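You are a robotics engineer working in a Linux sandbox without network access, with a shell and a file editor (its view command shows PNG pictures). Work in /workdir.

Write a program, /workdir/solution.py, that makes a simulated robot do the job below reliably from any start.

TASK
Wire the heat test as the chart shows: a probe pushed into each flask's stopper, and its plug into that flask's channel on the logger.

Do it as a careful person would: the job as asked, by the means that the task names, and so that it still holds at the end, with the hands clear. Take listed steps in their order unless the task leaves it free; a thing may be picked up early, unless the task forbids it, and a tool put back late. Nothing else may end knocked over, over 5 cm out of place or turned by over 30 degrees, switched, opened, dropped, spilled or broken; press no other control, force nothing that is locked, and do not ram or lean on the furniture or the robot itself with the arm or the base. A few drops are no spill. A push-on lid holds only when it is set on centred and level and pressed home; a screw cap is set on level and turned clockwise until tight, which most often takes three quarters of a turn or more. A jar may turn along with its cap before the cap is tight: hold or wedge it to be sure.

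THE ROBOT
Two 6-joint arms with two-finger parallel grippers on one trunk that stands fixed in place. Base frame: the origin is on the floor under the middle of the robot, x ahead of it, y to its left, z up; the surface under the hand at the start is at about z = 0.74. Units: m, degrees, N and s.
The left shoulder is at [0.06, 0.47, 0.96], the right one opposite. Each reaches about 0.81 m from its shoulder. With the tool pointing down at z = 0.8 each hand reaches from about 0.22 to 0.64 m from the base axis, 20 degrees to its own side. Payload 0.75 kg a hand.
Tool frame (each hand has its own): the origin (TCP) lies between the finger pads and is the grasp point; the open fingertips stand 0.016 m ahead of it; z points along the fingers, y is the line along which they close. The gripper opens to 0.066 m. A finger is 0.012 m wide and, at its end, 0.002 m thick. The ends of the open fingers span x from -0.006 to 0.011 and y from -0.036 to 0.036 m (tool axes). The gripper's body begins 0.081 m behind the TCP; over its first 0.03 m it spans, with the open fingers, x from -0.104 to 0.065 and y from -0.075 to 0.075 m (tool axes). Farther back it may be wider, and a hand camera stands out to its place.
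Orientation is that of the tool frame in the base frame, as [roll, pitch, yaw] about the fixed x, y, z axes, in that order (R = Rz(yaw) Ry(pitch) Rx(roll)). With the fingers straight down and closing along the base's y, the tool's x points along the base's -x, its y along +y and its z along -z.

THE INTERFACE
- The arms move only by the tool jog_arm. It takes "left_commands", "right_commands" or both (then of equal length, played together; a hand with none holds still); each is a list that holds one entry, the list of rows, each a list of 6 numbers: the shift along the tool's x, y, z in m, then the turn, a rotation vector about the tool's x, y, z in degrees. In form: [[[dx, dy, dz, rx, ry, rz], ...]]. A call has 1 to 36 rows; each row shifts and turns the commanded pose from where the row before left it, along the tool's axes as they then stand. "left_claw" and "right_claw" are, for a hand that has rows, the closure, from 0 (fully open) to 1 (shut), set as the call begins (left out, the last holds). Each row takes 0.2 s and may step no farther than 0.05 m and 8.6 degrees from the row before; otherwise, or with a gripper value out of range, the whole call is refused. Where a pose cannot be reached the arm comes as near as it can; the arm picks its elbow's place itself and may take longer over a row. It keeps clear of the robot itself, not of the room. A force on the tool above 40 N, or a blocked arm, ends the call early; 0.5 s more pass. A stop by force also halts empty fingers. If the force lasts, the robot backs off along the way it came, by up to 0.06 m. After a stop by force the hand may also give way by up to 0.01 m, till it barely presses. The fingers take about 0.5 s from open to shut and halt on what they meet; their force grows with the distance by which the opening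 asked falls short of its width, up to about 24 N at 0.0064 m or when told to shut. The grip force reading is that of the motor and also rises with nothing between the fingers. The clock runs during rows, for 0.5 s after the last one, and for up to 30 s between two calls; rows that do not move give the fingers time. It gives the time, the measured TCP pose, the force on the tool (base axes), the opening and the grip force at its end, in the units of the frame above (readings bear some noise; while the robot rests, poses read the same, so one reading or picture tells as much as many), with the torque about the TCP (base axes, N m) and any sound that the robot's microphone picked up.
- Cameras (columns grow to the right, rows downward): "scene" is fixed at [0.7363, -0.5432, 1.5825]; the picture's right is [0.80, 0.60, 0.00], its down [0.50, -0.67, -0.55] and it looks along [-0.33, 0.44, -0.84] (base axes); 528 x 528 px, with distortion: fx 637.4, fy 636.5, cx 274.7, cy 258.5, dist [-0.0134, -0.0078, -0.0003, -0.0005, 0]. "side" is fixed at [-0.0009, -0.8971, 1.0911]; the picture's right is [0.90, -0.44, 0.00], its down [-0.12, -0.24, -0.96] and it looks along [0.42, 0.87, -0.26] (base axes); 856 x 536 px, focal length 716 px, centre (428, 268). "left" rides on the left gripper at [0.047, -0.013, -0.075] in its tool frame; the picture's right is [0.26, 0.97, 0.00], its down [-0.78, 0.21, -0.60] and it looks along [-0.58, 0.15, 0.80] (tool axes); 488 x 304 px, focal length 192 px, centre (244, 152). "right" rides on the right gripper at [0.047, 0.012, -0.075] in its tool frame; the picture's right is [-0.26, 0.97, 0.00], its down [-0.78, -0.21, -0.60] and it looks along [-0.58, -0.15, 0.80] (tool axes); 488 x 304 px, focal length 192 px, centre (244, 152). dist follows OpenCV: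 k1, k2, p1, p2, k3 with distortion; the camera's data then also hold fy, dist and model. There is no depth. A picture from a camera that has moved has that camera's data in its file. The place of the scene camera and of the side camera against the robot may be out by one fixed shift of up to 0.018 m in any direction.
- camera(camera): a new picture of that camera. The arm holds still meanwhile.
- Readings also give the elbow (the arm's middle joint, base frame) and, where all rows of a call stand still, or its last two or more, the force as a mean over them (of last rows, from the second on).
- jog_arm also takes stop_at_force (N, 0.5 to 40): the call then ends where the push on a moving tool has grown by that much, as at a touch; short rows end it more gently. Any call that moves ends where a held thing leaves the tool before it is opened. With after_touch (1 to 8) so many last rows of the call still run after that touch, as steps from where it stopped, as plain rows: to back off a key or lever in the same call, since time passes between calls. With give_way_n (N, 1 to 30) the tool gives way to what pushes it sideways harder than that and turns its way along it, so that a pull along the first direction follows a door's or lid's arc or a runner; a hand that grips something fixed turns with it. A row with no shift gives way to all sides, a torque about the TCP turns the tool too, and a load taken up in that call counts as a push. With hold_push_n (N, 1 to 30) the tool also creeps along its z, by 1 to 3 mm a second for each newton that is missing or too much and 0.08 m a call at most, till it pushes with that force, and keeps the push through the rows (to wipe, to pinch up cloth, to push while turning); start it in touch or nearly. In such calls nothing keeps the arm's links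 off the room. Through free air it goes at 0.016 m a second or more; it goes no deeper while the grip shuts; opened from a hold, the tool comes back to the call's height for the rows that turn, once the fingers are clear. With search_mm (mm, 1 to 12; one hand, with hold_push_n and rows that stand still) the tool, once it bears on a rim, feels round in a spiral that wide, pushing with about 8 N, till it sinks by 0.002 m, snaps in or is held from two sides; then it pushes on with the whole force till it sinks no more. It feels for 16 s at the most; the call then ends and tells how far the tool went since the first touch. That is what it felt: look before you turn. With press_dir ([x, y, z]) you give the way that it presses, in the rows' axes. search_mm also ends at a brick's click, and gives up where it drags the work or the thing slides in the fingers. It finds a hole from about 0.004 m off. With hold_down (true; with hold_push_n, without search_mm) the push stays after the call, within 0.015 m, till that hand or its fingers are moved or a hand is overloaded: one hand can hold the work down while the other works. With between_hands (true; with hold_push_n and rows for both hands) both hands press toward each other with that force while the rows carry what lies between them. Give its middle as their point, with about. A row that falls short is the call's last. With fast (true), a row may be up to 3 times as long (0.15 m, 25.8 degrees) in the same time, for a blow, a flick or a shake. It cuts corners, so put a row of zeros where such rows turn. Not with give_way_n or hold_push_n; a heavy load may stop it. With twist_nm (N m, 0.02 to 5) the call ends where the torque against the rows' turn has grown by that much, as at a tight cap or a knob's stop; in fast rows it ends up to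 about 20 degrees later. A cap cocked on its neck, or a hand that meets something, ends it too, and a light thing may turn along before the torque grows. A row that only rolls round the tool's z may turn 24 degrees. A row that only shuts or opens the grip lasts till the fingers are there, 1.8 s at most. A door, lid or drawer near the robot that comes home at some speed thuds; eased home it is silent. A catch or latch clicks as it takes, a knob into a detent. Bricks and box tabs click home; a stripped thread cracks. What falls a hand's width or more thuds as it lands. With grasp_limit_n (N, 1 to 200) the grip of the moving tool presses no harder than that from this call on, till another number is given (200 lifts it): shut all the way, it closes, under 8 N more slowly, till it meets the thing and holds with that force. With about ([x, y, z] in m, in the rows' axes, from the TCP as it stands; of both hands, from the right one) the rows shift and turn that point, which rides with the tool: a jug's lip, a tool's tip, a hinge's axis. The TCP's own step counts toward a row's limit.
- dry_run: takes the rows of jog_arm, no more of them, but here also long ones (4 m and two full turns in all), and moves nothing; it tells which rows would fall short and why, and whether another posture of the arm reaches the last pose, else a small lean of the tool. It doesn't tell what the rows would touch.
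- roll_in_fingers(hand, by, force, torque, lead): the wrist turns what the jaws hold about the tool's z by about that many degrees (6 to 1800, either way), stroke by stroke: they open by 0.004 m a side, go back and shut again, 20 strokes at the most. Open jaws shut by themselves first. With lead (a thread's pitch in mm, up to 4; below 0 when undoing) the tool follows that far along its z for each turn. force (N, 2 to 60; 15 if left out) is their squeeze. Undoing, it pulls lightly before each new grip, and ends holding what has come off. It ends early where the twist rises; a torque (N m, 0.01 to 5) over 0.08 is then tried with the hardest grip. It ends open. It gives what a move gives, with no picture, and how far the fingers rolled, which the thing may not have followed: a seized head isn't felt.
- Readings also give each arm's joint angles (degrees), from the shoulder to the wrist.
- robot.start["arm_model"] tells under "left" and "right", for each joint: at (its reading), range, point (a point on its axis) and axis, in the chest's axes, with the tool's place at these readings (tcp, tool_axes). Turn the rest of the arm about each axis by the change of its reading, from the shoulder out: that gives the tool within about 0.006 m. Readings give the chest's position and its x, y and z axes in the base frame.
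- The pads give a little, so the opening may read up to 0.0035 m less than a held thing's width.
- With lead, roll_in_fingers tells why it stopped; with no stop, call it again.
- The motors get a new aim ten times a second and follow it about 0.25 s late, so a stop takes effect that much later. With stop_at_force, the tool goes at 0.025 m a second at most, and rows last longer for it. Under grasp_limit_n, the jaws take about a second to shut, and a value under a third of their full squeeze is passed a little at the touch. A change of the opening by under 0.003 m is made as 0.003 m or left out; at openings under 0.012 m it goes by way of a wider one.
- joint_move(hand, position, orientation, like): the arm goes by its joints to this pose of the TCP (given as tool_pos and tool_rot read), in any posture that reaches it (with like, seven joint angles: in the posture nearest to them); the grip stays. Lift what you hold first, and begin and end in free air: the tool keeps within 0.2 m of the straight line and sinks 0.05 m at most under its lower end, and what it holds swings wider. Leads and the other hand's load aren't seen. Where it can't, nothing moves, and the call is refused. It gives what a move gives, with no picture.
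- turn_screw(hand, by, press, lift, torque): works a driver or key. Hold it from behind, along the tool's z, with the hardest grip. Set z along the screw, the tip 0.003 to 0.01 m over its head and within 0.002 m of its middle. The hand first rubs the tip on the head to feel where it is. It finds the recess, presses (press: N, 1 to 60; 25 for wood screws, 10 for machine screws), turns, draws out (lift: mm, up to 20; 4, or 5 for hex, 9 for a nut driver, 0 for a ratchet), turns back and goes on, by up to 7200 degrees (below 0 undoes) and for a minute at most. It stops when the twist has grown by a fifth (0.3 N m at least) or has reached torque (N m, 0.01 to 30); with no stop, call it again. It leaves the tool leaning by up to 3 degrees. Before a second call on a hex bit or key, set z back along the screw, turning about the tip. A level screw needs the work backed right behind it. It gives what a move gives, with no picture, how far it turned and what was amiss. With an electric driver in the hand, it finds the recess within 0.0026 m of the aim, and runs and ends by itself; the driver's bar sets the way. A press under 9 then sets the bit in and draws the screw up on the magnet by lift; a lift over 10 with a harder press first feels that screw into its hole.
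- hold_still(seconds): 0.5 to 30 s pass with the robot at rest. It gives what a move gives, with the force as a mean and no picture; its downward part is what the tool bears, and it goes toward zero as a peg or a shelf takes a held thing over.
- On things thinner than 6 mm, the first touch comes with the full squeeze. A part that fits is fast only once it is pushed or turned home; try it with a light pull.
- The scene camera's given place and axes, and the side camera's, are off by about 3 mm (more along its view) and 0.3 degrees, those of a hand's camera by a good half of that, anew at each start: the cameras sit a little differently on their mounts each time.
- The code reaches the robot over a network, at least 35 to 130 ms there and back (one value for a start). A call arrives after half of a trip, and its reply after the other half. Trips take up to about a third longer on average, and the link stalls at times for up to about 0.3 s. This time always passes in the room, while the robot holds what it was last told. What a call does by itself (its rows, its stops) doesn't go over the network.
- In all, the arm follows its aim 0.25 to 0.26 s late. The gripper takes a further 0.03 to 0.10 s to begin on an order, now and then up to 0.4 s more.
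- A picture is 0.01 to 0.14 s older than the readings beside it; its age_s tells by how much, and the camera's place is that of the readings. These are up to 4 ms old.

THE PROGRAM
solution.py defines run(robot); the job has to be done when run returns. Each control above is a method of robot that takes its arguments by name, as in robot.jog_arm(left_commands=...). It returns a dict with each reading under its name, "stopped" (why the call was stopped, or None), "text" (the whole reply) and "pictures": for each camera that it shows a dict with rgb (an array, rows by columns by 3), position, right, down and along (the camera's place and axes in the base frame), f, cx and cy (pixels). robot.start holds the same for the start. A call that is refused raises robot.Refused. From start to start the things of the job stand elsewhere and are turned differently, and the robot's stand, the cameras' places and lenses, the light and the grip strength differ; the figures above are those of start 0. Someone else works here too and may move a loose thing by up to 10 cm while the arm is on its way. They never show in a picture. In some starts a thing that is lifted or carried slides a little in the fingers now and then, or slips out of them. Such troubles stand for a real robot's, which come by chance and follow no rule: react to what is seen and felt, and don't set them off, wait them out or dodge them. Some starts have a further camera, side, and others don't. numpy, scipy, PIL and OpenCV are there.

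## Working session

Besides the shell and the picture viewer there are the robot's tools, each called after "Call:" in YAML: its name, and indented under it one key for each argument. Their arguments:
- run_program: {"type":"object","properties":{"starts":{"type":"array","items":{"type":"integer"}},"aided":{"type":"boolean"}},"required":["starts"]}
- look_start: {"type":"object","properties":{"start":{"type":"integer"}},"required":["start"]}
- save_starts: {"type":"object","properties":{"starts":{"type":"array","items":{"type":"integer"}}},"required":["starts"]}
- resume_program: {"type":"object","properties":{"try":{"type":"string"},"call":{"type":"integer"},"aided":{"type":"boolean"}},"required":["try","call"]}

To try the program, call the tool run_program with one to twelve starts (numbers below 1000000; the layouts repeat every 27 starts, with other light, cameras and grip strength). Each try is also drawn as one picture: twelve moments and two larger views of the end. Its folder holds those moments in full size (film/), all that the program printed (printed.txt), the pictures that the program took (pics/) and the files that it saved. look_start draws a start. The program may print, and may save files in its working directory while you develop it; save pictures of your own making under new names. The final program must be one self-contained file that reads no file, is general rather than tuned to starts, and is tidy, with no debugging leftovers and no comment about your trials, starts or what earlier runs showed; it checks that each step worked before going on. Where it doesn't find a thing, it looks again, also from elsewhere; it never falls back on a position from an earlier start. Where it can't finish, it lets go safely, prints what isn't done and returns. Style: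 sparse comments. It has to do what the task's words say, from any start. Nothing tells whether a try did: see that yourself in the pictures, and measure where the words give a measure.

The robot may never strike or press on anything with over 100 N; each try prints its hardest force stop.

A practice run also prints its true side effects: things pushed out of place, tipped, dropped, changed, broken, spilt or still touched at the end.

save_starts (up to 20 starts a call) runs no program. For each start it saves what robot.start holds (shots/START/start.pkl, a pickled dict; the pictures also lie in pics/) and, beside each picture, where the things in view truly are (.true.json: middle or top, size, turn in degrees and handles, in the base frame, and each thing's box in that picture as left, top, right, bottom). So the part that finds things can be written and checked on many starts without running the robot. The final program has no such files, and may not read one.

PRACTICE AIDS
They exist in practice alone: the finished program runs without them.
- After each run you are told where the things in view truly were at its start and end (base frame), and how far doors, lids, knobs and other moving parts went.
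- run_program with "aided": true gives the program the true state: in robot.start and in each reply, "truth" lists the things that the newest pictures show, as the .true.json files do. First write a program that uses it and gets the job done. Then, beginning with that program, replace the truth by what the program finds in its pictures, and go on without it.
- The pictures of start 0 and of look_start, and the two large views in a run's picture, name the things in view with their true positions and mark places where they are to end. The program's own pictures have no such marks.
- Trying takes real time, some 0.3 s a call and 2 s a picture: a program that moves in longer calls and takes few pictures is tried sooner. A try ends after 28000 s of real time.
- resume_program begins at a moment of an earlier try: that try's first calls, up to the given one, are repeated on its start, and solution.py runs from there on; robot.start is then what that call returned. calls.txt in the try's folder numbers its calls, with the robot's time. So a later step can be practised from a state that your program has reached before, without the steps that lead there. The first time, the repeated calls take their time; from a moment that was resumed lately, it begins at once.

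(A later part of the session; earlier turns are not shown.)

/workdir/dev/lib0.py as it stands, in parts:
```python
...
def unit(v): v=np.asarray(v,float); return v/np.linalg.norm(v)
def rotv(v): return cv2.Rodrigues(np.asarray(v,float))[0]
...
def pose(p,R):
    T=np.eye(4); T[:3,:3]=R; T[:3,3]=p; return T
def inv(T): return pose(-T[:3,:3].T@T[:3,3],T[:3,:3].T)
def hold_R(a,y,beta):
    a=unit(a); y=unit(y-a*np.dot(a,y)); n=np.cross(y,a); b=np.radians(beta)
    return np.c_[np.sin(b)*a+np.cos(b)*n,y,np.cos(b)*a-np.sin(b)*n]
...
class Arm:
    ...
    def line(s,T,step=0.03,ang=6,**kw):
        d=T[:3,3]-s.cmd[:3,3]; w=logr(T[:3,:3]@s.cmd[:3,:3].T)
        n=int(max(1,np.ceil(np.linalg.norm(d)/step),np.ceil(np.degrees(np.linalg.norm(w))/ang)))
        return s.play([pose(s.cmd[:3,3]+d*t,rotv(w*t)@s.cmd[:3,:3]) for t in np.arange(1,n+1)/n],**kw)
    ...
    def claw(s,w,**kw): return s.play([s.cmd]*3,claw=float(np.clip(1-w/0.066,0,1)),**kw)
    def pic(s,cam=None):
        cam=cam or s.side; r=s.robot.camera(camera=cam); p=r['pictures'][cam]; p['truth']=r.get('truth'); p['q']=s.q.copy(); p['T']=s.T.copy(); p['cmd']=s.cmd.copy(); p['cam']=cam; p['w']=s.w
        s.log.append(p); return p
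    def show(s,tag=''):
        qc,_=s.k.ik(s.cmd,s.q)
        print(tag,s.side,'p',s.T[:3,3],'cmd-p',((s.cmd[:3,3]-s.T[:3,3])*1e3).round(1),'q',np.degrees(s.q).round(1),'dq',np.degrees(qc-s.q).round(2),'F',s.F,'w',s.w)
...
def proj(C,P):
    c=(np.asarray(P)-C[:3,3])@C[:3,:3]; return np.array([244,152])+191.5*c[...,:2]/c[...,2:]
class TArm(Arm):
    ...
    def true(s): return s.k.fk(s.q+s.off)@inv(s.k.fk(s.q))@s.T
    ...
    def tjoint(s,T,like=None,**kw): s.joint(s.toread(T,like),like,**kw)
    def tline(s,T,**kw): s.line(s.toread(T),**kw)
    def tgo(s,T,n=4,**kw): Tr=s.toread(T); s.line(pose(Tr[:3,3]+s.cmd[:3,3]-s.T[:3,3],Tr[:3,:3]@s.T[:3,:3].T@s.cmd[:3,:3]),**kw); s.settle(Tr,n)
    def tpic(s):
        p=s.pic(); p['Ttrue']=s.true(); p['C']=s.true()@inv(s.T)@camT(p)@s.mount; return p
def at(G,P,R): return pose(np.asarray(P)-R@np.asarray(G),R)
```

View /workdir/v/a.png

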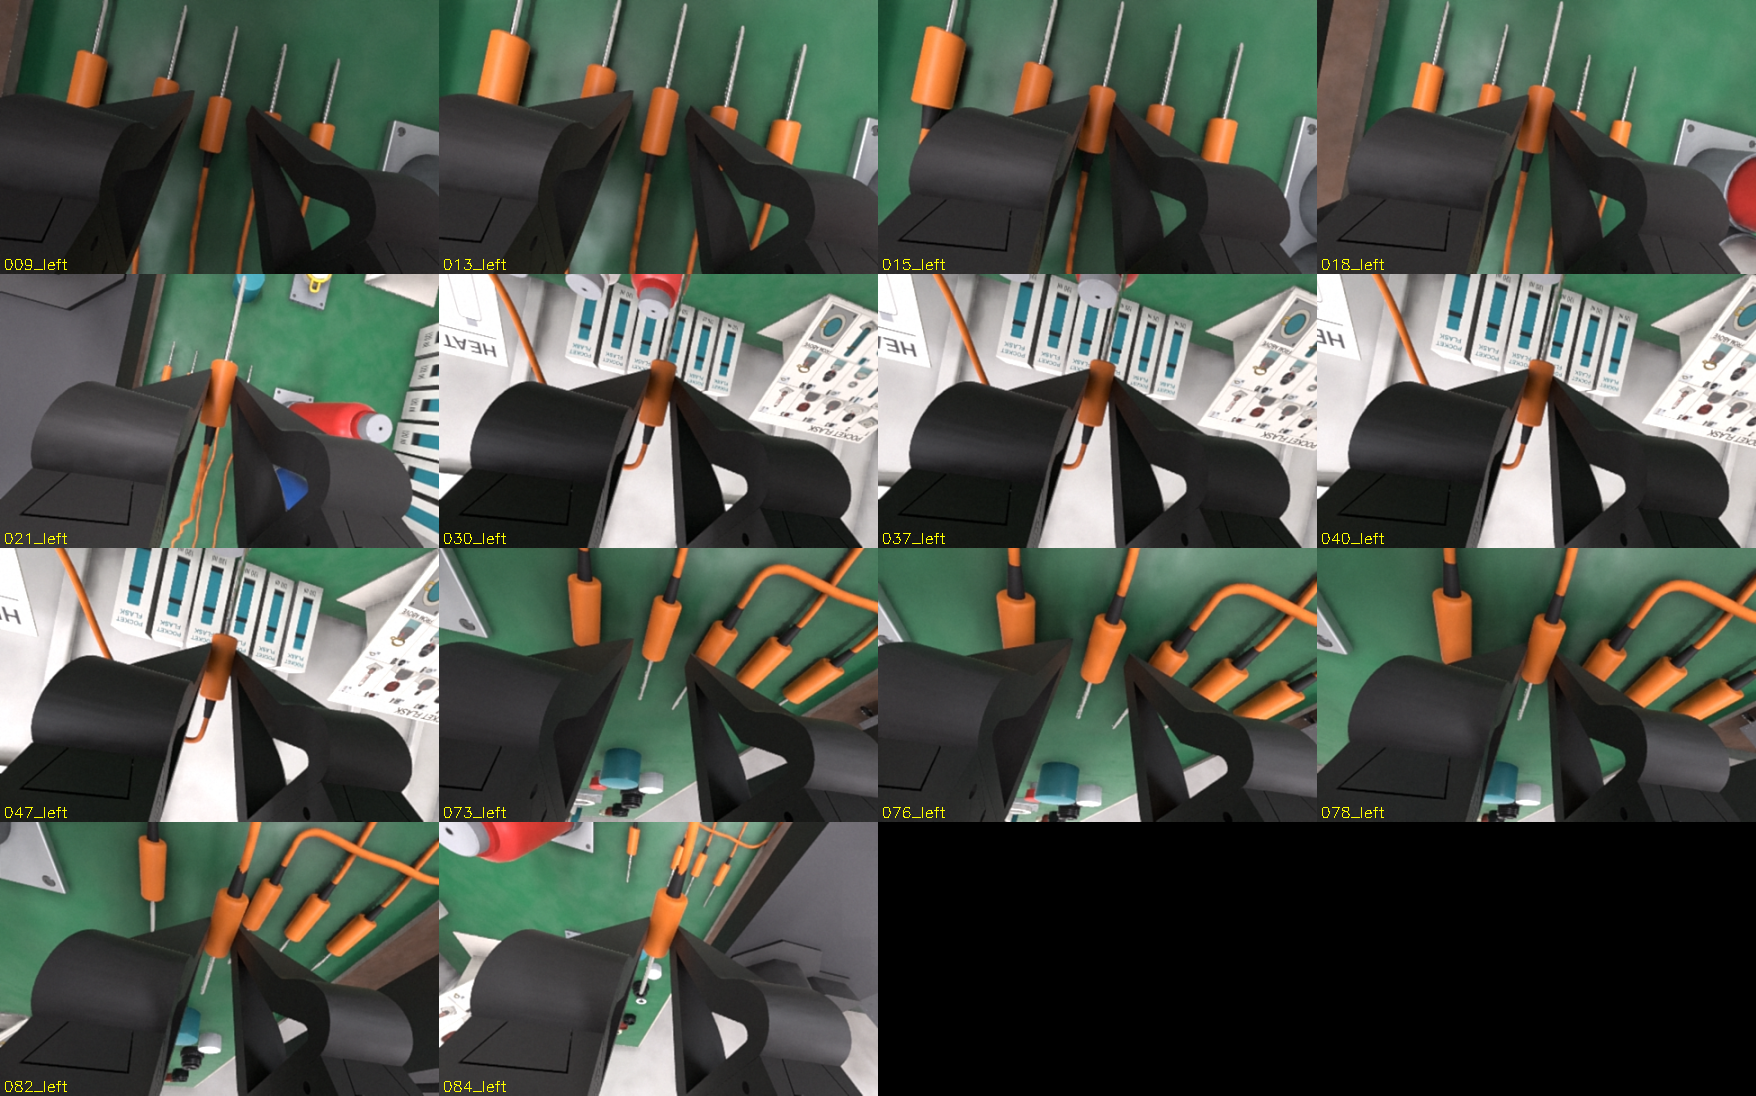

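```bash
cd /workdir; python3 -c "
import cv2,numpy as np,glob
d='runs/006_start21/pics/'
print([f[-13:] for f in sorted(glob.glob(d+'*side.png'))])
a=[cv2.resize(cv2.imread(d+n+'_left.png')[0:180,190:310],None,fx=4,fy=4,interpolation=cv2.INTER_CUBIC) for n in ['015','030','037']]
S=sorted(glob.glob(d+'*side.png'))
s=cv2.imread(S[3]); s1=cv2.imread(S[1])
b=np.hstack([cv2.resize(s[0:360,200:560],(720,720)),cv2.resize(s1[100:340,100:340],(720,720))])
cv2.imwrite('v/a.png',np.vstack([np.hstack(a),b]))"
```

```text
['/000_side.png', '/016_side.png', '/022_side.png', '/048_side.png', '/079_side.png', '/085_side.png']
```

View /workdir/v/a.png

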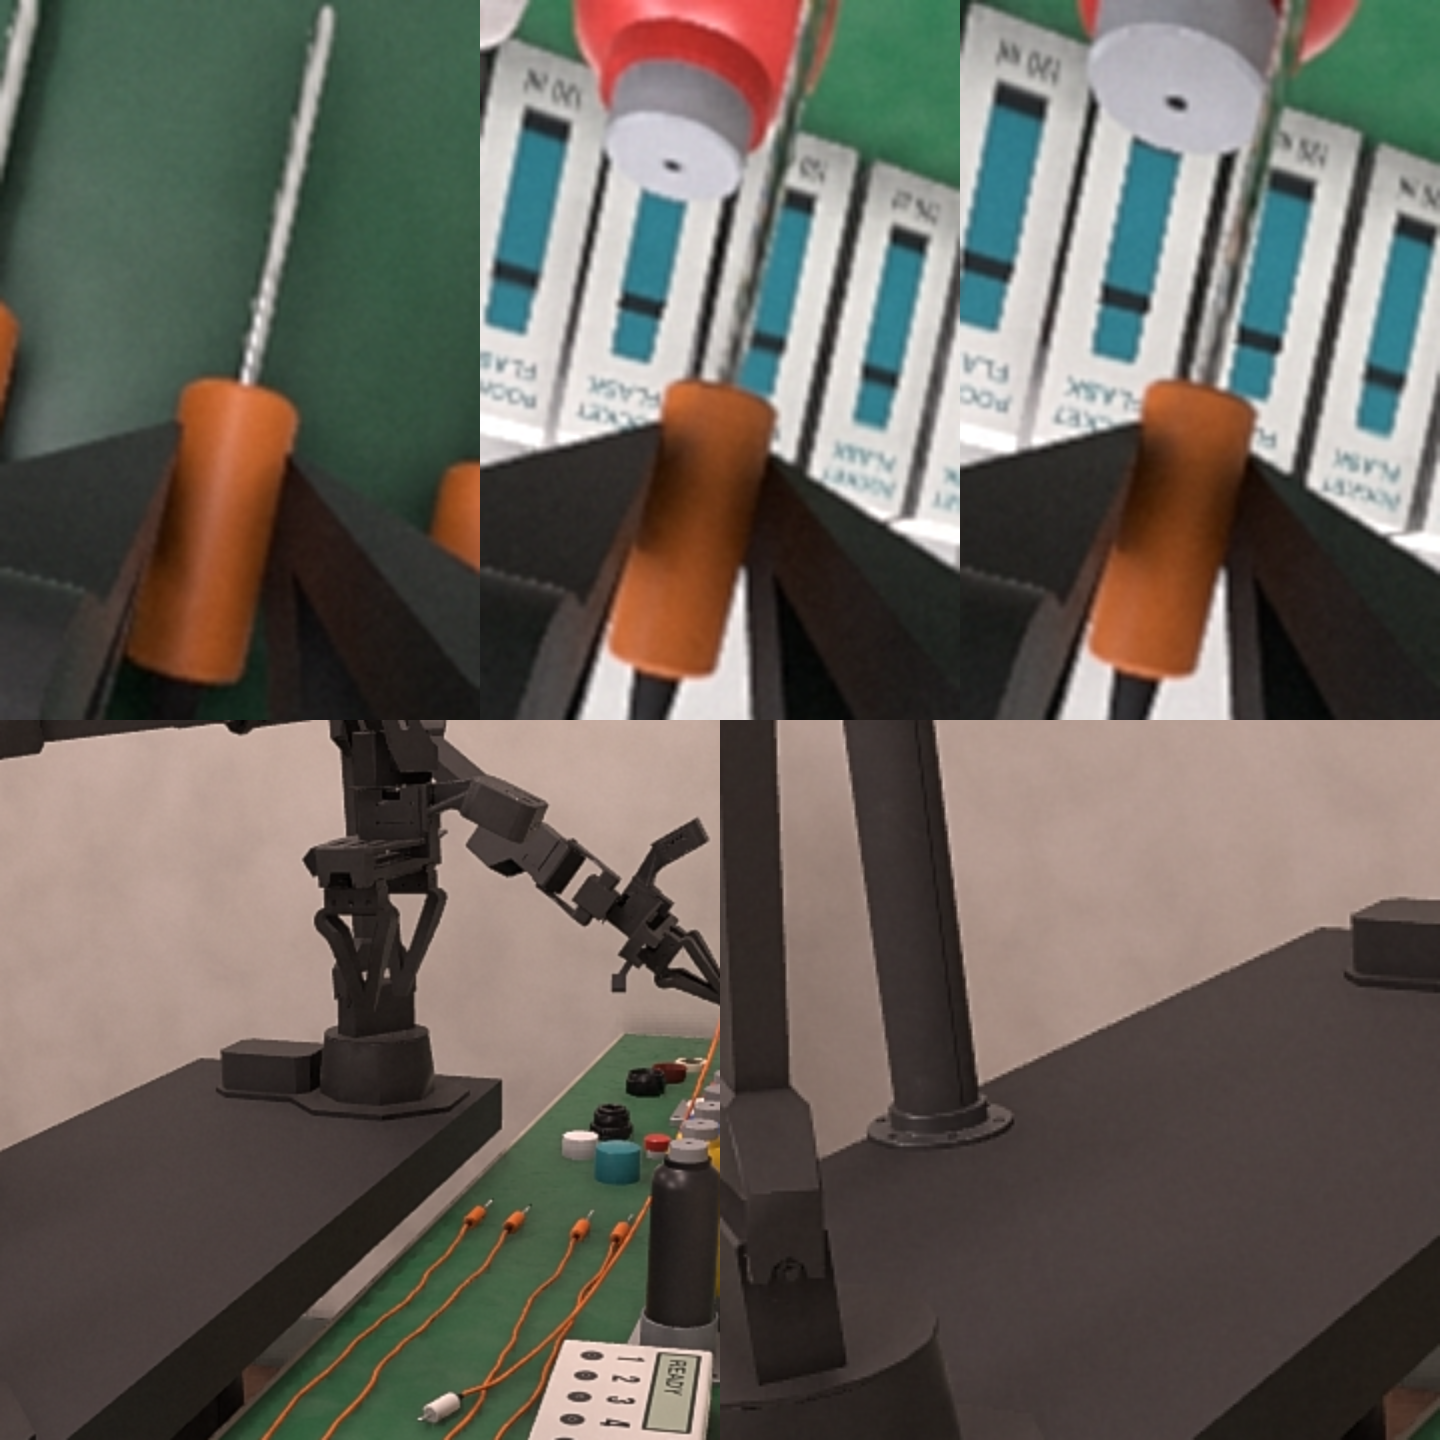

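```bash
cd /workdir; cat > dev/ortho.py <<'E'
import pickle,numpy as np,cv2,sys
def ortho(p,z,x0,x1,y0,y1,res):
    X,Y=np.meshgrid(np.arange(x1,x0,-res),np.arange(y1,y0,-res),indexing='ij')
    P=np.stack([X,Y,np.full_like(X,z)],-1)-p['position']; c=P@np.c_[p['right'],p['down'],p['along']]
    x=c[...,0]/c[...,2]; y=c[...,1]/c[...,2]; d=p.get('dist',np.zeros(5)); r2=x*x+y*y; k=1+d[0]*r2+d[1]*r2*r2
    u=p['cx']+p['f']*x*k; v=p['cy']+p.get('fy',p['f'])*y*k
    return cv2.remap(p['rgb'],u.astype('f4'),v.astype('f4'),cv2.INTER_CUBIC)
if __name__=='__main__':
    ims=[]
    for i,z in [(10,0.833),(24,0.833),(2,0.833),(13,0.833),(10,0.74),(2,0.74)]:
        p=pickle.load(open(f'shots/{i}/start.pkl','rb'))['pictures']['scene']
        im=ortho(p,z,-0.0,0.85,-0.65,0.65,0.0016); im=(255*(im/255.)**0.7).astype('uint8')
        for x in np.arange(0.1,0.85,0.1): r=int((0.85-x)/0.0016); im[r,::4]=255; cv2.putText(im,'%.1f'%x,(0,r),0,0.4,(255,255,0))
        for y in np.arange(-0.6,0.65,0.2): c=int((0.65-y)/0.0016); im[::4,c]=255; cv2.putText(im,'%.1f'%y,(c,10),0,0.4,(255,255,0))
        cv2.putText(im,f'{i} z={z}',(30,40),0,0.6,(255,255,0)); ims.append(im)
    cv2.imwrite('v/a.png',np.vstack([np.hstack(ims[i:i+2]) for i in (0,2,4)])[...,::-1])
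E
python3 dev/ortho.py
```

```text
(no output)
```

View /workdir/v/a.png

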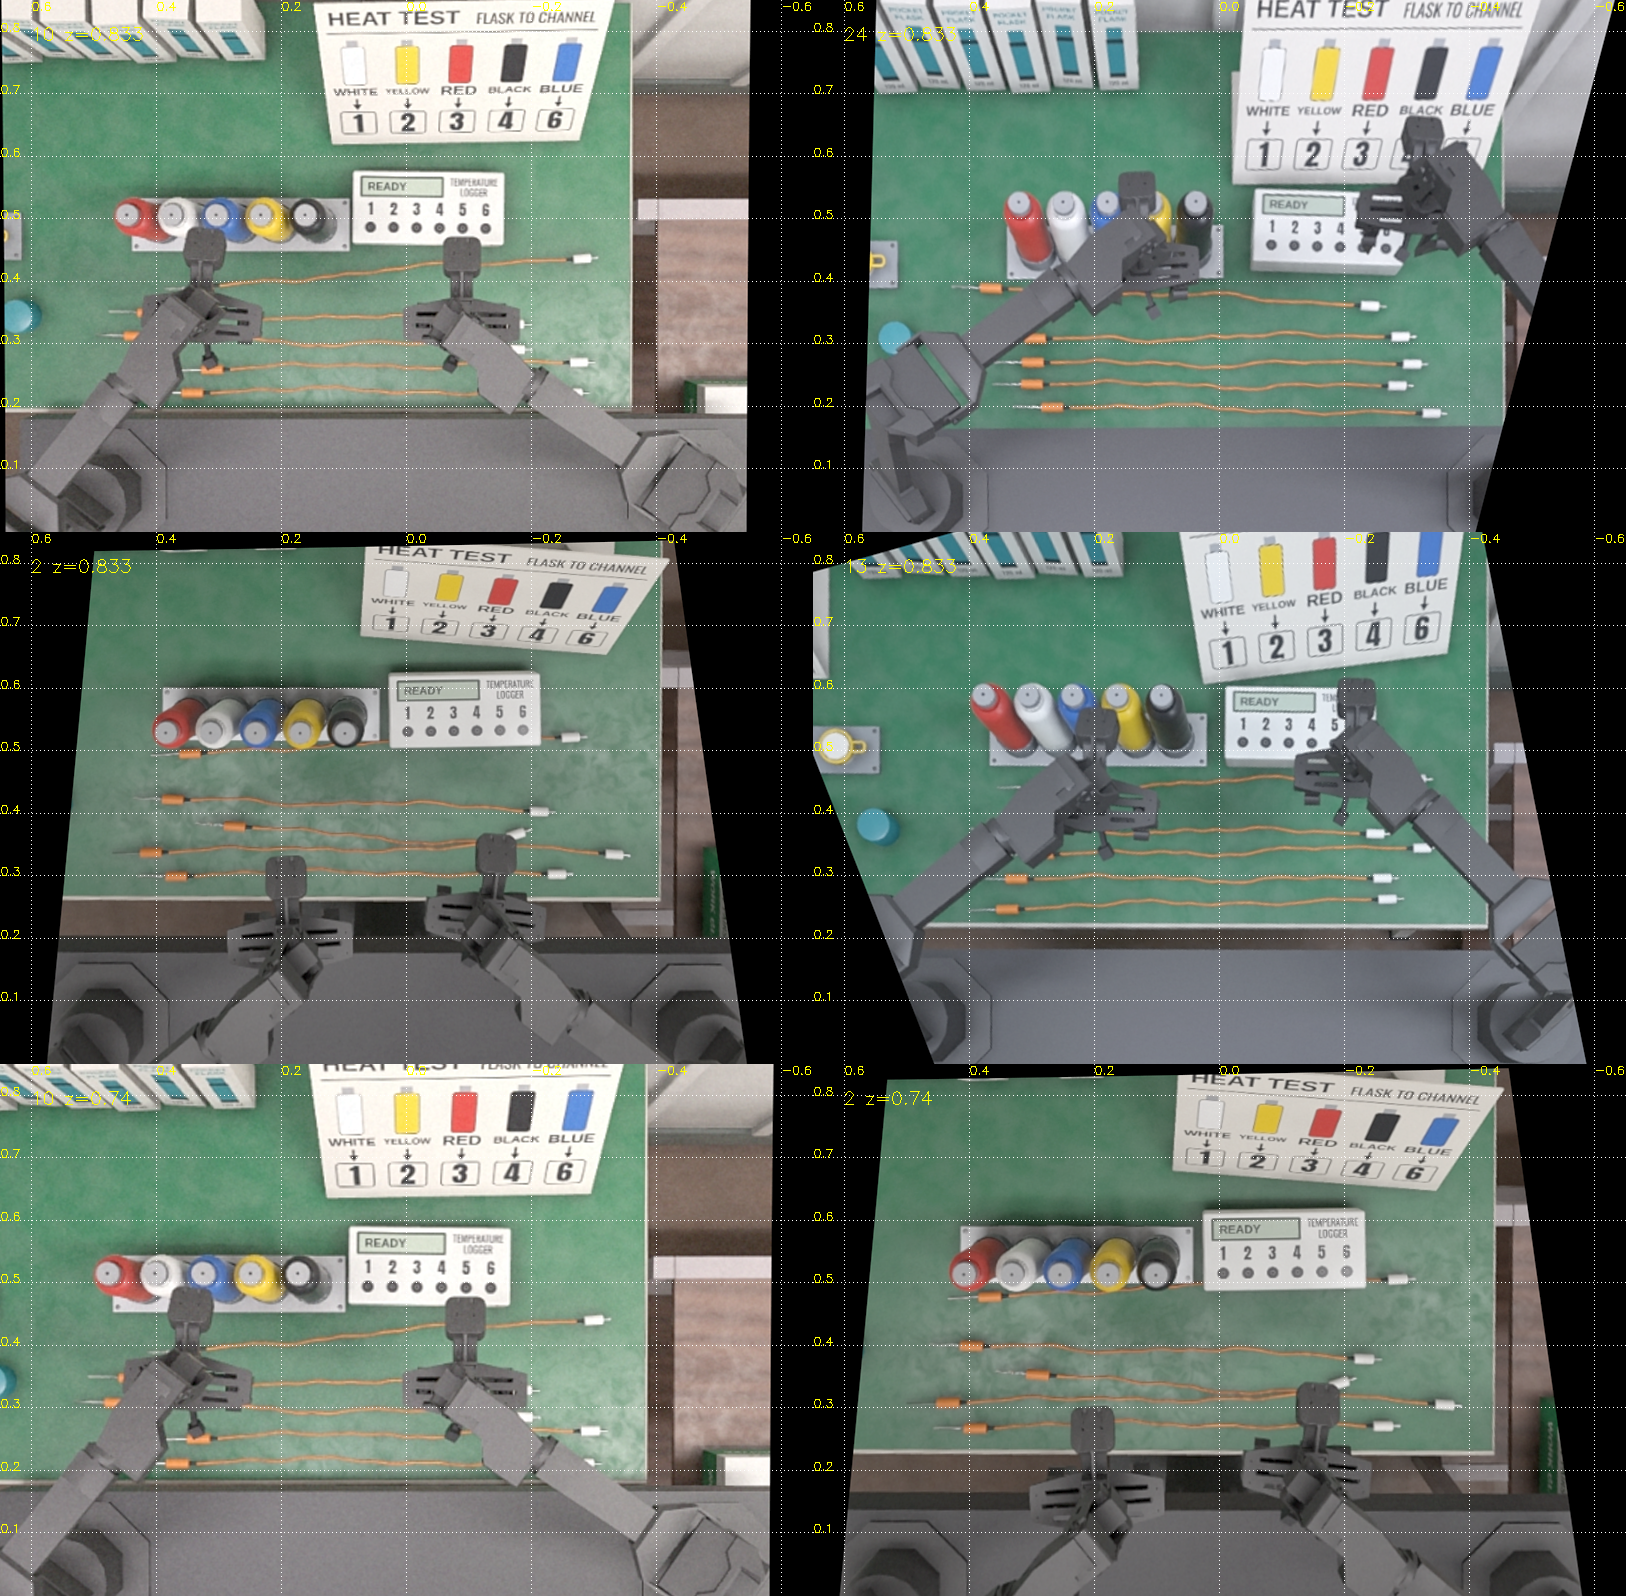

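```bash
cd /workdir; cat > solution.py <<'E'
import sys; sys.path.insert(0,'/workdir/dev')
from lib0 import *
from scipy import ndimage as ndi
def ray(C,uv): return C[:3,:3]@np.array([(uv[0]-244)/191.5,(uv[1]-152)/191.5,1])
def hole(p,P):
    uv=proj(p['C'],P); g=ndi.gaussian_filter(p['rgb'].astype(float).mean(2),1.0)
    ring=np.min([np.roll(g,(int(round(4.5*np.sin(a))),int(round(7*np.cos(a)))),(0,1)) for a in np.arange(12)*np.pi/6],0)
    s=ring-g; Y,X=np.mgrid[:304,:488]; s[np.hypot(X-uv[0],Y-uv[1])>22]=0; s[:4]=0
    v,u=np.unravel_index(s.argmax(),s.shape); w=np.clip(ring[v,u]-g-0.3*s.max(),0,None)*(np.hypot(X-u,(Y-v)*1.4)<5)
    uv=np.array([(w*X).sum(),(w*Y).sum()])/w.sum(); d=ray(p['C'],uv); return p['C'][:3,3]+d*(0.932-p['C'][2,3])/d[2],uv
def run(robot):
    sys.stdout=open('out.txt','w',buffering=1)
    L=TArm(robot,'left'); L.off=np.radians([2.12,0.72,-0.93,0.92,-0.78,1.55]); L.mount=pose([-0.00096,0.0004,-0.0001],rotv(np.radians([-0.24,0.05,0.03])))
    P=sorted([t for t in robot.start['truth'] if t['name']=='temperature probe'],key=lambda t:t['centre'][0])
    t=P[2]; beta=49; F=np.array([0.0007,0,0.0108])
    a=np.radians(t['yaw']-2); ax=np.array([-np.sin(a),np.cos(a),0]); n=np.array([np.cos(a),np.sin(a),0])
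    g=np.array(t['centre'])+ax*(-0.012-0.011)+[0,0,0.0005]; R=hold_R(ax,n,beta)
    L.tjoint(at(F,g+[0,0,0.22],R),claw=0.55)
    L.tline(at(F,g+[0,0,0.04],R)); L.tgo(at(F,g+[0,0,0.02],R))
    L.tgo(at(F,g,R),step=0.005); L.show('down'); L.tpic()
    L.claw(0.0); L.show('closed'); L.tpic(); L.pic('side'); T0=L.true()
    L.tline(at(F,g+[0,0,0.05],R),step=0.01); L.tpic()
    L.tline(at(F,g+[0,-0.1,0.1],R)); L.tpic()
    L.tline(at(F,g+[0,-0.1,0.26],R)); L.tpic()
    tip=(inv(T0)@np.r_[g+ax*0.061,1])[:3]; tip[1]=0; at_=T0[:3,:3].T@ax; print('tip',tip,at_,np.degrees(np.arctan2(at_[0],at_[2])))
    R=hold_R([0,0,-1],[0,-1,0],beta); R=rotv([0,0,-0.3])@R
    H=np.array([0.495,0.168-0.016,0.932]); fw=unit(R[:,2]*[1,1,0]); Hs=[]
    for k,d in enumerate((-0.06*fw+[0,0,0.02],-0.035*fw+[0,0,0.012],-0.015*fw+[0,0,0.008],[0,0,0.005])):
        T=at(tip,H+d,R)
        L.tjoint(T) if k==0 else None
        L.tgo(T); L.show('flask'); p=L.tpic(); H,uv=hole(p,H); print('hole',H,uv,'tip px',proj(p['C'],(L.true()@np.r_[tip,1])[:3]))
    L.tgo(at(tip,H+[0,0,0.003],R)); L.tpic()
    for k in range(24):
        L.line(pose(L.cmd[:3,3]-[0,0,0.003],L.cmd[:3,:3])); L.show('push'); print('   tip',((L.true()@np.r_[tip,1])[:3]-H)*1e3,[l for l in L.r['text'].split('\n') if 'sound' in l or 'click' in l])
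        if k%2: L.tpic()
        if L.r['stopped'] or L.F[2]>25: break
    L.pic('side'); L.pic('scene')
    pickle.dump((L.log,robot.start),open('log.pkl','wb'))
E
```

```text
(no output)
```

Call:
run_program:
  starts: [21]
  aided: true

```text
start 21: the program crashed; ended at 21 s after 22 calls; force stops 0; side effects: heat lead probe is still touched; picture: runs/007_start21/film.png
truly, at the start (base frame, m): probe lead middle [0.222, -0.001, 0.743]; temperature probe middle [0.225, 0.343, 0.747], turned -1.0 degrees; logger plug middle [0.214, -0.324, 0.747], turned 179.0 degrees; probe lead middle [0.266, 0.007, 0.743]; temperature probe middle [0.271, 0.339, 0.747], turned -1.0 degrees; logger plug middle [0.258, -0.304, 0.747], turned 179.0 degrees; probe lead middle [0.308, -0.008, 0.743]; temperature probe middle [0.307, 0.336, 0.747], turned 0.0 degrees; logger plug middle [0.307, -0.331, 0.747], turned 180.0 degrees; probe lead middle [0.35, 0.002, 0.743]; temperature probe middle [0.344, 0.334, 0.747], turned 1.0 degrees; logger plug middle [0.352, -0.309, 0.747], turned -179.0 degrees; probe lead middle [0.391, -0.008, 0.743]; temperature probe middle [0.387, 0.336, 0.747], turned 0.0 degrees; logger plug middle [0.387, -0.331, 0.747], turned 180.0 degrees; test flask middle [0.495, 0.102, 0.839], turned -90.0 degrees
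truly, at the end (base frame, m): probe lead middle [0.222, -0.001, 0.743]; temperature probe middle [0.225, 0.343, 0.747], turned -1.0 degrees; logger plug middle [0.214, -0.324, 0.747], turned 179.0 degrees; probe lead middle [0.266, 0.007, 0.743]; temperature probe middle [0.271, 0.339, 0.747], turned -1.0 degrees; logger plug middle [0.258, -0.304, 0.747], turned 179.0 degrees; probe lead middle [0.314, -0.044, 0.833]; temperature probe middle [0.311, 0.237, 1.001], turned 2.0 degrees; logger plug middle [0.307, -0.339, 0.748], turned 178.0 degrees; probe lead middle [0.35, 0.002, 0.743]; temperature probe middle [0.344, 0.334, 0.747], turned 1.0 degrees; logger plug middle [0.352, -0.309, 0.747], turned -179.0 degrees; probe lead middle [0.391, -0.008, 0.743]; temperature probe middle [0.387, 0.336, 0.747], turned 0.0 degrees; logger plug middle [0.387, -0.331, 0.747], turned 180.0 degrees; test flask middle [0.495, 0.234, 0.839], turned -90.0 degrees
Traceback (most recent call last):
  File "solution.py", line 30, in run
    L.tjoint(T) if k==0 else None
    ~~~~~~~~^^^
  File "/workdir/dev/lib0.py", line 88, in tjoint
    def tjoint(s,T,like=None,**kw): s.joint(s.toread(T,like),like,**kw)
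                                            ~~~~~~~~^^^^^^^^
  File "/workdir/dev/lib0.py", line 87, in toread
    q,e=s.k.ik(T,s.q+s.off if like is None else np.radians(like)); assert e<1e-3,('unreachable',T,np.degrees(q)); return s.k.fk(q-s.off)
                                                                          ^^^^^^
AssertionError: ('unreachable', array([[ 0.6268, -0.2955, -0.721 ,  0.5589],
       [-0.1939, -0.9553,  0.223 ,  0.1322],
       [-0.7547,  0.    , -0.6561,  1.0195],
       [ 0.    ,  0.    ,  0.    ,  1.    ]]), array([  30.0997,   57.6092,   21.2822,   11.9832,  119.4115, -159.0221]))
```

```bash
cd /workdir; sed -i 's/R=hold_R(\[0,0,-1\],\[0,-1,0\],beta)/R=hold_R([0,0,-1],[0,1,0],beta)/' solution.py
```

```text
(no output)
```

Call:
run_program:
  starts: [21]
  aided: true

```text
start 21: the program ran to its end; ended at 59 s after 83 calls; force stops 0; side effects: heat lead probe is still touched; picture: runs/008_start21/film.png
truly, at the start (base frame, m): probe lead middle [0.222, -0.001, 0.743]; temperature probe middle [0.225, 0.343, 0.747], turned -1.0 degrees; logger plug middle [0.214, -0.324, 0.747], turned 179.0 degrees; probe lead middle [0.266, 0.007, 0.743]; temperature probe middle [0.271, 0.339, 0.747], turned -1.0 degrees; logger plug middle [0.258, -0.304, 0.747], turned 179.0 degrees; probe lead middle [0.308, -0.008, 0.743]; temperature probe middle [0.307, 0.336, 0.747], turned 0.0 degrees; logger plug middle [0.307, -0.331, 0.747], turned 180.0 degrees; probe lead middle [0.35, 0.002, 0.743]; temperature probe middle [0.344, 0.334, 0.747], turned 1.0 degrees; logger plug middle [0.352, -0.309, 0.747], turned -179.0 degrees; probe lead middle [0.391, -0.008, 0.743]; temperature probe middle [0.387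, 0.336, 0.747], turned 0.0 degrees; logger plug middle [0.387, -0.331, 0.747], turned 180.0 degrees; test flask middle [0.495, 0.102, 0.839], turned -90.0 degrees
truly, at the end (base frame, m): probe lead middle [0.222, -0.001, 0.743]; temperature probe middle [0.225, 0.343, 0.747], turned -1.0 degrees; logger plug middle [0.214, -0.324, 0.747], turned 179.0 degrees; probe lead middle [0.266, 0.007, 0.743]; temperature probe middle [0.271, 0.339, 0.747], turned -1.0 degrees; logger plug middle [0.258, -0.304, 0.747], turned 179.0 degrees; probe lead middle [0.437, -0.01, 0.829]; temperature probe middle [0.499, 0.164, 0.932], turned 7.0 degrees; logger plug middle [0.322, -0.265, 0.748], turned 164.0 degrees; probe lead middle [0.35, 0.002, 0.743]; temperature probe middle [0.344, 0.334, 0.747], turned 1.0 degrees; logger plug middle [0.352, -0.309, 0.747], turned -179.0 degrees; probe lead middle [0.391, -0.008, 0.743]; temperature probe middle [0.387, 0.336, 0.747], turned 0.0 degrees; logger plug middle [0.387, -0.331, 0.747], turned 180.0 degrees; test flask middle [0.497, 0.166, 0.84], turned -91.0 degrees
```

```bash
cd /workdir; cat runs/008_start21/out.txt | sed 's/q \[[^]]*\] dq/dq/; s/left p \[[^]]*\]//' | cut -c1-150 | paste - - | cut -c1-230; cat > dev/crop.py <<'E'
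import sys,glob,cv2,numpy as np
# crop.py rundir cam x0 x1 y0 y1 scale cols [first last [step]]
d,cam=sys.argv[1:3]; x0,x1,y0,y1=map(int,sys.argv[3:7]); sc=float(sys.argv[7]); cols=int(sys.argv[8])
fs=sorted(glob.glob(f'{d}/pics/*_{cam}.png'),key=lambda f:int(f.split('/')[-1].split('_')[0]))[1:]
if len(sys.argv)>9: fs=fs[slice(*map(int,sys.argv[9:]))]
ims=[]
for f in fs:
    im=cv2.resize(cv2.imread(f)[y0:y1,x0:x1],None,fx=sc,fy=sc,interpolation=cv2.INTER_CUBIC)
    cv2.putText(im,f.split('/')[-1].split('_')[0],(3,im.shape[0]-5),0,0.5,(0,255,255),1); ims.append(im)
while len(ims)%cols: ims.append(ims[0]*0)
cv2.imwrite('/workdir/v/a.png',np.vstack([np.hstack(ims[i:i+cols]) for i in range(0,len(ims),cols)]))
E
python3 dev/crop.py runs/008_start21 left 210 310 0 190 2 8
```

```text
joint [60. 14. 71. -0. 96. 60.] [ 49.   9. 105. -27.  99. -39.] 1.3829330972256484e-08	down  cmd-p [-1.4  5.8 -2. ] dq [-0.12  0.43  0.57 -0.69  0.08  0.22] F [0.  0.3 1.9] w 0.03
closed  cmd-p [-1.6  5.5 -2. ] dq [-0.12  0.43  0.57 -0.69 -0.02  0.32] F [-0.6  0.4  2.3] w 0.0129	tip [0.047  0.     0.0509] [ 0.7532 -0.0005  0.6577] 48.87187928647944
joint [ 56.  21.  79. -24. 115. -38.] [ 46.  -1. 112. -47.  34.  61.] 1.8061215949291625e-06	flask  cmd-p [0.1 0.3 6.6] dq [ 0.27 -0.49 -0.31 -0.81  0.58  0.4 ] F [ 3.5 -4.4 -0.7] w 0.0129
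hole [0.4865 0.1469 0.932 ] [244.3872  39.9744] tip px [267.5497  15.7003]	flask  cmd-p [-2.2 -0.7 -2.4] dq [ 0.38  0.11  0.36 -0.77  0.21  0.56] F [ 1.2 -1.   0.5] w 0.0129
hole [0.4862 0.147  0.932 ] [257.4443  33.5463] tip px [267.4019  15.5072]	flask  cmd-p [ 1.2 -0.9  1.1] dq [ 0.07  0.21 -0.34 -0.35  0.03  0.08] F [-3.2  2.6 -1.4] w 0.0129
hole [0.4861 0.146  0.932 ] [261.6959  22.5918] tip px [267.2571  15.8493]	flask  cmd-p [ 2.1 -2.4  0. ] dq [-0.06  0.37 -0.4  -0.27 -0.42  0.09] F [-3.3  2.9 -1. ] w 0.0129
hole [0.4862 0.1467 0.932 ] [270.1406   7.1969] tip px [268.055   15.6096]	push  cmd-p [-0.3 -2.3 -2.2] dq [ 0.38  0.44 -0.04 -1.25  0.16  1.15] F [-0.5  0.1  1.9] w 0.0129
   tip [-0.5844  1.3733  0.5739] []	push  cmd-p [-0.9 -1.2 -5. ] dq [ 0.38  0.56  0.18 -1.38  0.19  1.29] F [-0.7 -0.5  2.6] w 0.0129
   tip [0.2445 0.0007 0.4166] []	push  cmd-p [-1.2 -1.3 -4.8] dq [ 0.38  0.48  0.29 -1.43  0.12  1.25] F [-0.1  0.5  2.8] w 0.0129
   tip [ 0.5239  0.1095 -2.8399] []	push  cmd-p [-1.3 -1.2 -6. ] dq [ 0.38  0.6   0.4  -1.6  -0.04  1.52] F [ 0.4 -0.3  2.6] w 0.0129
   tip [ 0.6086 -0.0127 -4.654 ] []	push  cmd-p [-1.6 -1.2 -5.9] dq [ 0.38  0.53  0.5  -1.48 -0.09  1.41] F [-0.2 -0.2  2.6] w 0.0129
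   tip [ 0.9067  0.0609 -7.8081] []	push  cmd-p [-1.1 -0.9 -6.1] dq [ 0.38  0.57  0.4  -1.58 -0.04  1.72] F [0.1 0.2 1.6] w 0.0129
   tip [  0.4204  -0.1207 -10.6236] []	push  cmd-p [-1.2 -0.9 -6.2] dq [ 0.38  0.61  0.39 -1.59  0.02  1.54] F [-0.1  0.4  2.1] w 0.0129
   tip [  0.5776  -0.2288 -13.5523] []	push  cmd-p [-1.5 -0.6 -6.1] dq [ 0.38  0.56  0.47 -1.62 -0.02  1.57] F [0.  0.  1.7] w 0.0129
   tip [  0.7319  -0.4879 -16.7067] []	push  cmd-p [-1.8 -0.5 -5.9] dq [ 0.38  0.51  0.45 -1.37  0.15  1.32] F [ 0.7 -0.3  3.8] w 0.0129
   tip [  1.2124  -0.6599 -19.9423] []	push  cmd-p [-2.3 -0.1 -7.4] dq [ 0.38  0.56  0.62 -1.33  0.12  1.49] F [0.3 0.5 3.9] w 0.0129
   tip [  1.7778  -1.1284 -21.4648] []	push  cmd-p [-2.4 -0.2 -6.2] dq [ 0.38  0.42  0.59 -1.31  0.11  1.18] F [0.  0.5 3.2] w 0.0129
   tip [  1.7199  -0.9978 -25.7441] []	push  cmd-p [-2.1 -0.  -7.9] dq [ 0.18  0.49  0.65 -0.91 -0.21  0.88] F [-0.2 -0.2  4.2] w 0.0129
   tip [  1.656   -0.994  -27.1098] []	push  cmd-p [ -2.2   0.2 -10.4] dq [ 0.18  0.76  0.71 -1.02 -0.21  1.1 ] F [0.3 0.7 5.4] w 0.0129
   tip [  2.0327  -1.3979 -27.5821] []	push  cmd-p [ -3.4   0.6 -13.6] dq [ 0.18  0.93  0.96 -0.86 -0.21  1.14] F [-1.8  1.1  8. ] w 0.0129
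   tip [  3.5326  -1.9029 -27.3834] []	push  cmd-p [ -3.5   0.8 -14.6] dq [ 0.18  1.01  1.01 -0.81 -0.31  1.2 ] F [-2.   0.9  8.7] w 0.0129
   tip [  3.8266  -2.1713 -29.3871] []	push  cmd-p [ -3.3   0.7 -10.5] dq [ 0.18  0.59  0.95 -0.98 -0.29  1.07] F [ 0.6 -0.1  5.6] w 0.0129
   tip [  3.0467  -1.784  -36.654 ] []	push  cmd-p [ -3.4   0.8 -10. ] dq [ 0.18  0.58  0.98 -1.06 -0.27  1.26] F [-0.3  0.   5. ] w 0.0129
   tip [  3.1063  -1.9007 -40.2064] []	push  cmd-p [-3.9  0.8 -9.7] dq [ 0.18  0.47  1.01 -1.07 -0.34  1.07] F [ 0.5 -0.3  4.2] w 0.0129
   tip [  3.4697  -1.7938 -43.5893] []	push  cmd-p [ -3.6   0.5 -10.3] dq [ 0.18  0.67  0.93 -1.09 -0.31  1.09] F [0.3 0.  5.1] w 0.0129
   tip [  3.2251  -1.6138 -46.0179] []	push  cmd-p [-3.4  0.9 -9.6] dq [ 0.18  0.57  0.95 -1.03 -0.26  1.13] F [-0.6 -0.2  4.5] w 0.0129
   tip [  2.8897  -1.8694 -49.7844] []	push  cmd-p [ -3.4   0.7 -11.7] dq [ 0.18  0.77  0.86 -0.98 -0.31  0.99] F [-0.4  0.5  6.6] w 0.0129
   tip [  3.1897  -1.7992 -50.6819] []	push  cmd-p [ -3.7   0.8 -14.6] dq [ 0.18  1.08  0.97 -0.96 -0.35  1.17] F [-1.8  0.5  8.8] w 0.0129
   tip [  3.6629  -2.016  -50.7859] []	push  cmd-p [ -4.8   1.4 -17.7] dq [ 0.18  1.2   1.07 -0.95 -0.38  1.36] F [-3.7  2.4 12.1] w 0.0129
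   tip [  5.2289  -2.5869 -50.6667] []	push  cmd-p [ -5.6   1.8 -20.6] dq [ 0.18  1.42  1.27 -0.95 -0.4   1.67] F [-3.   2.7 13.7] w 0.0129
   tip [  6.3023  -3.1481 -50.7636] []	
```

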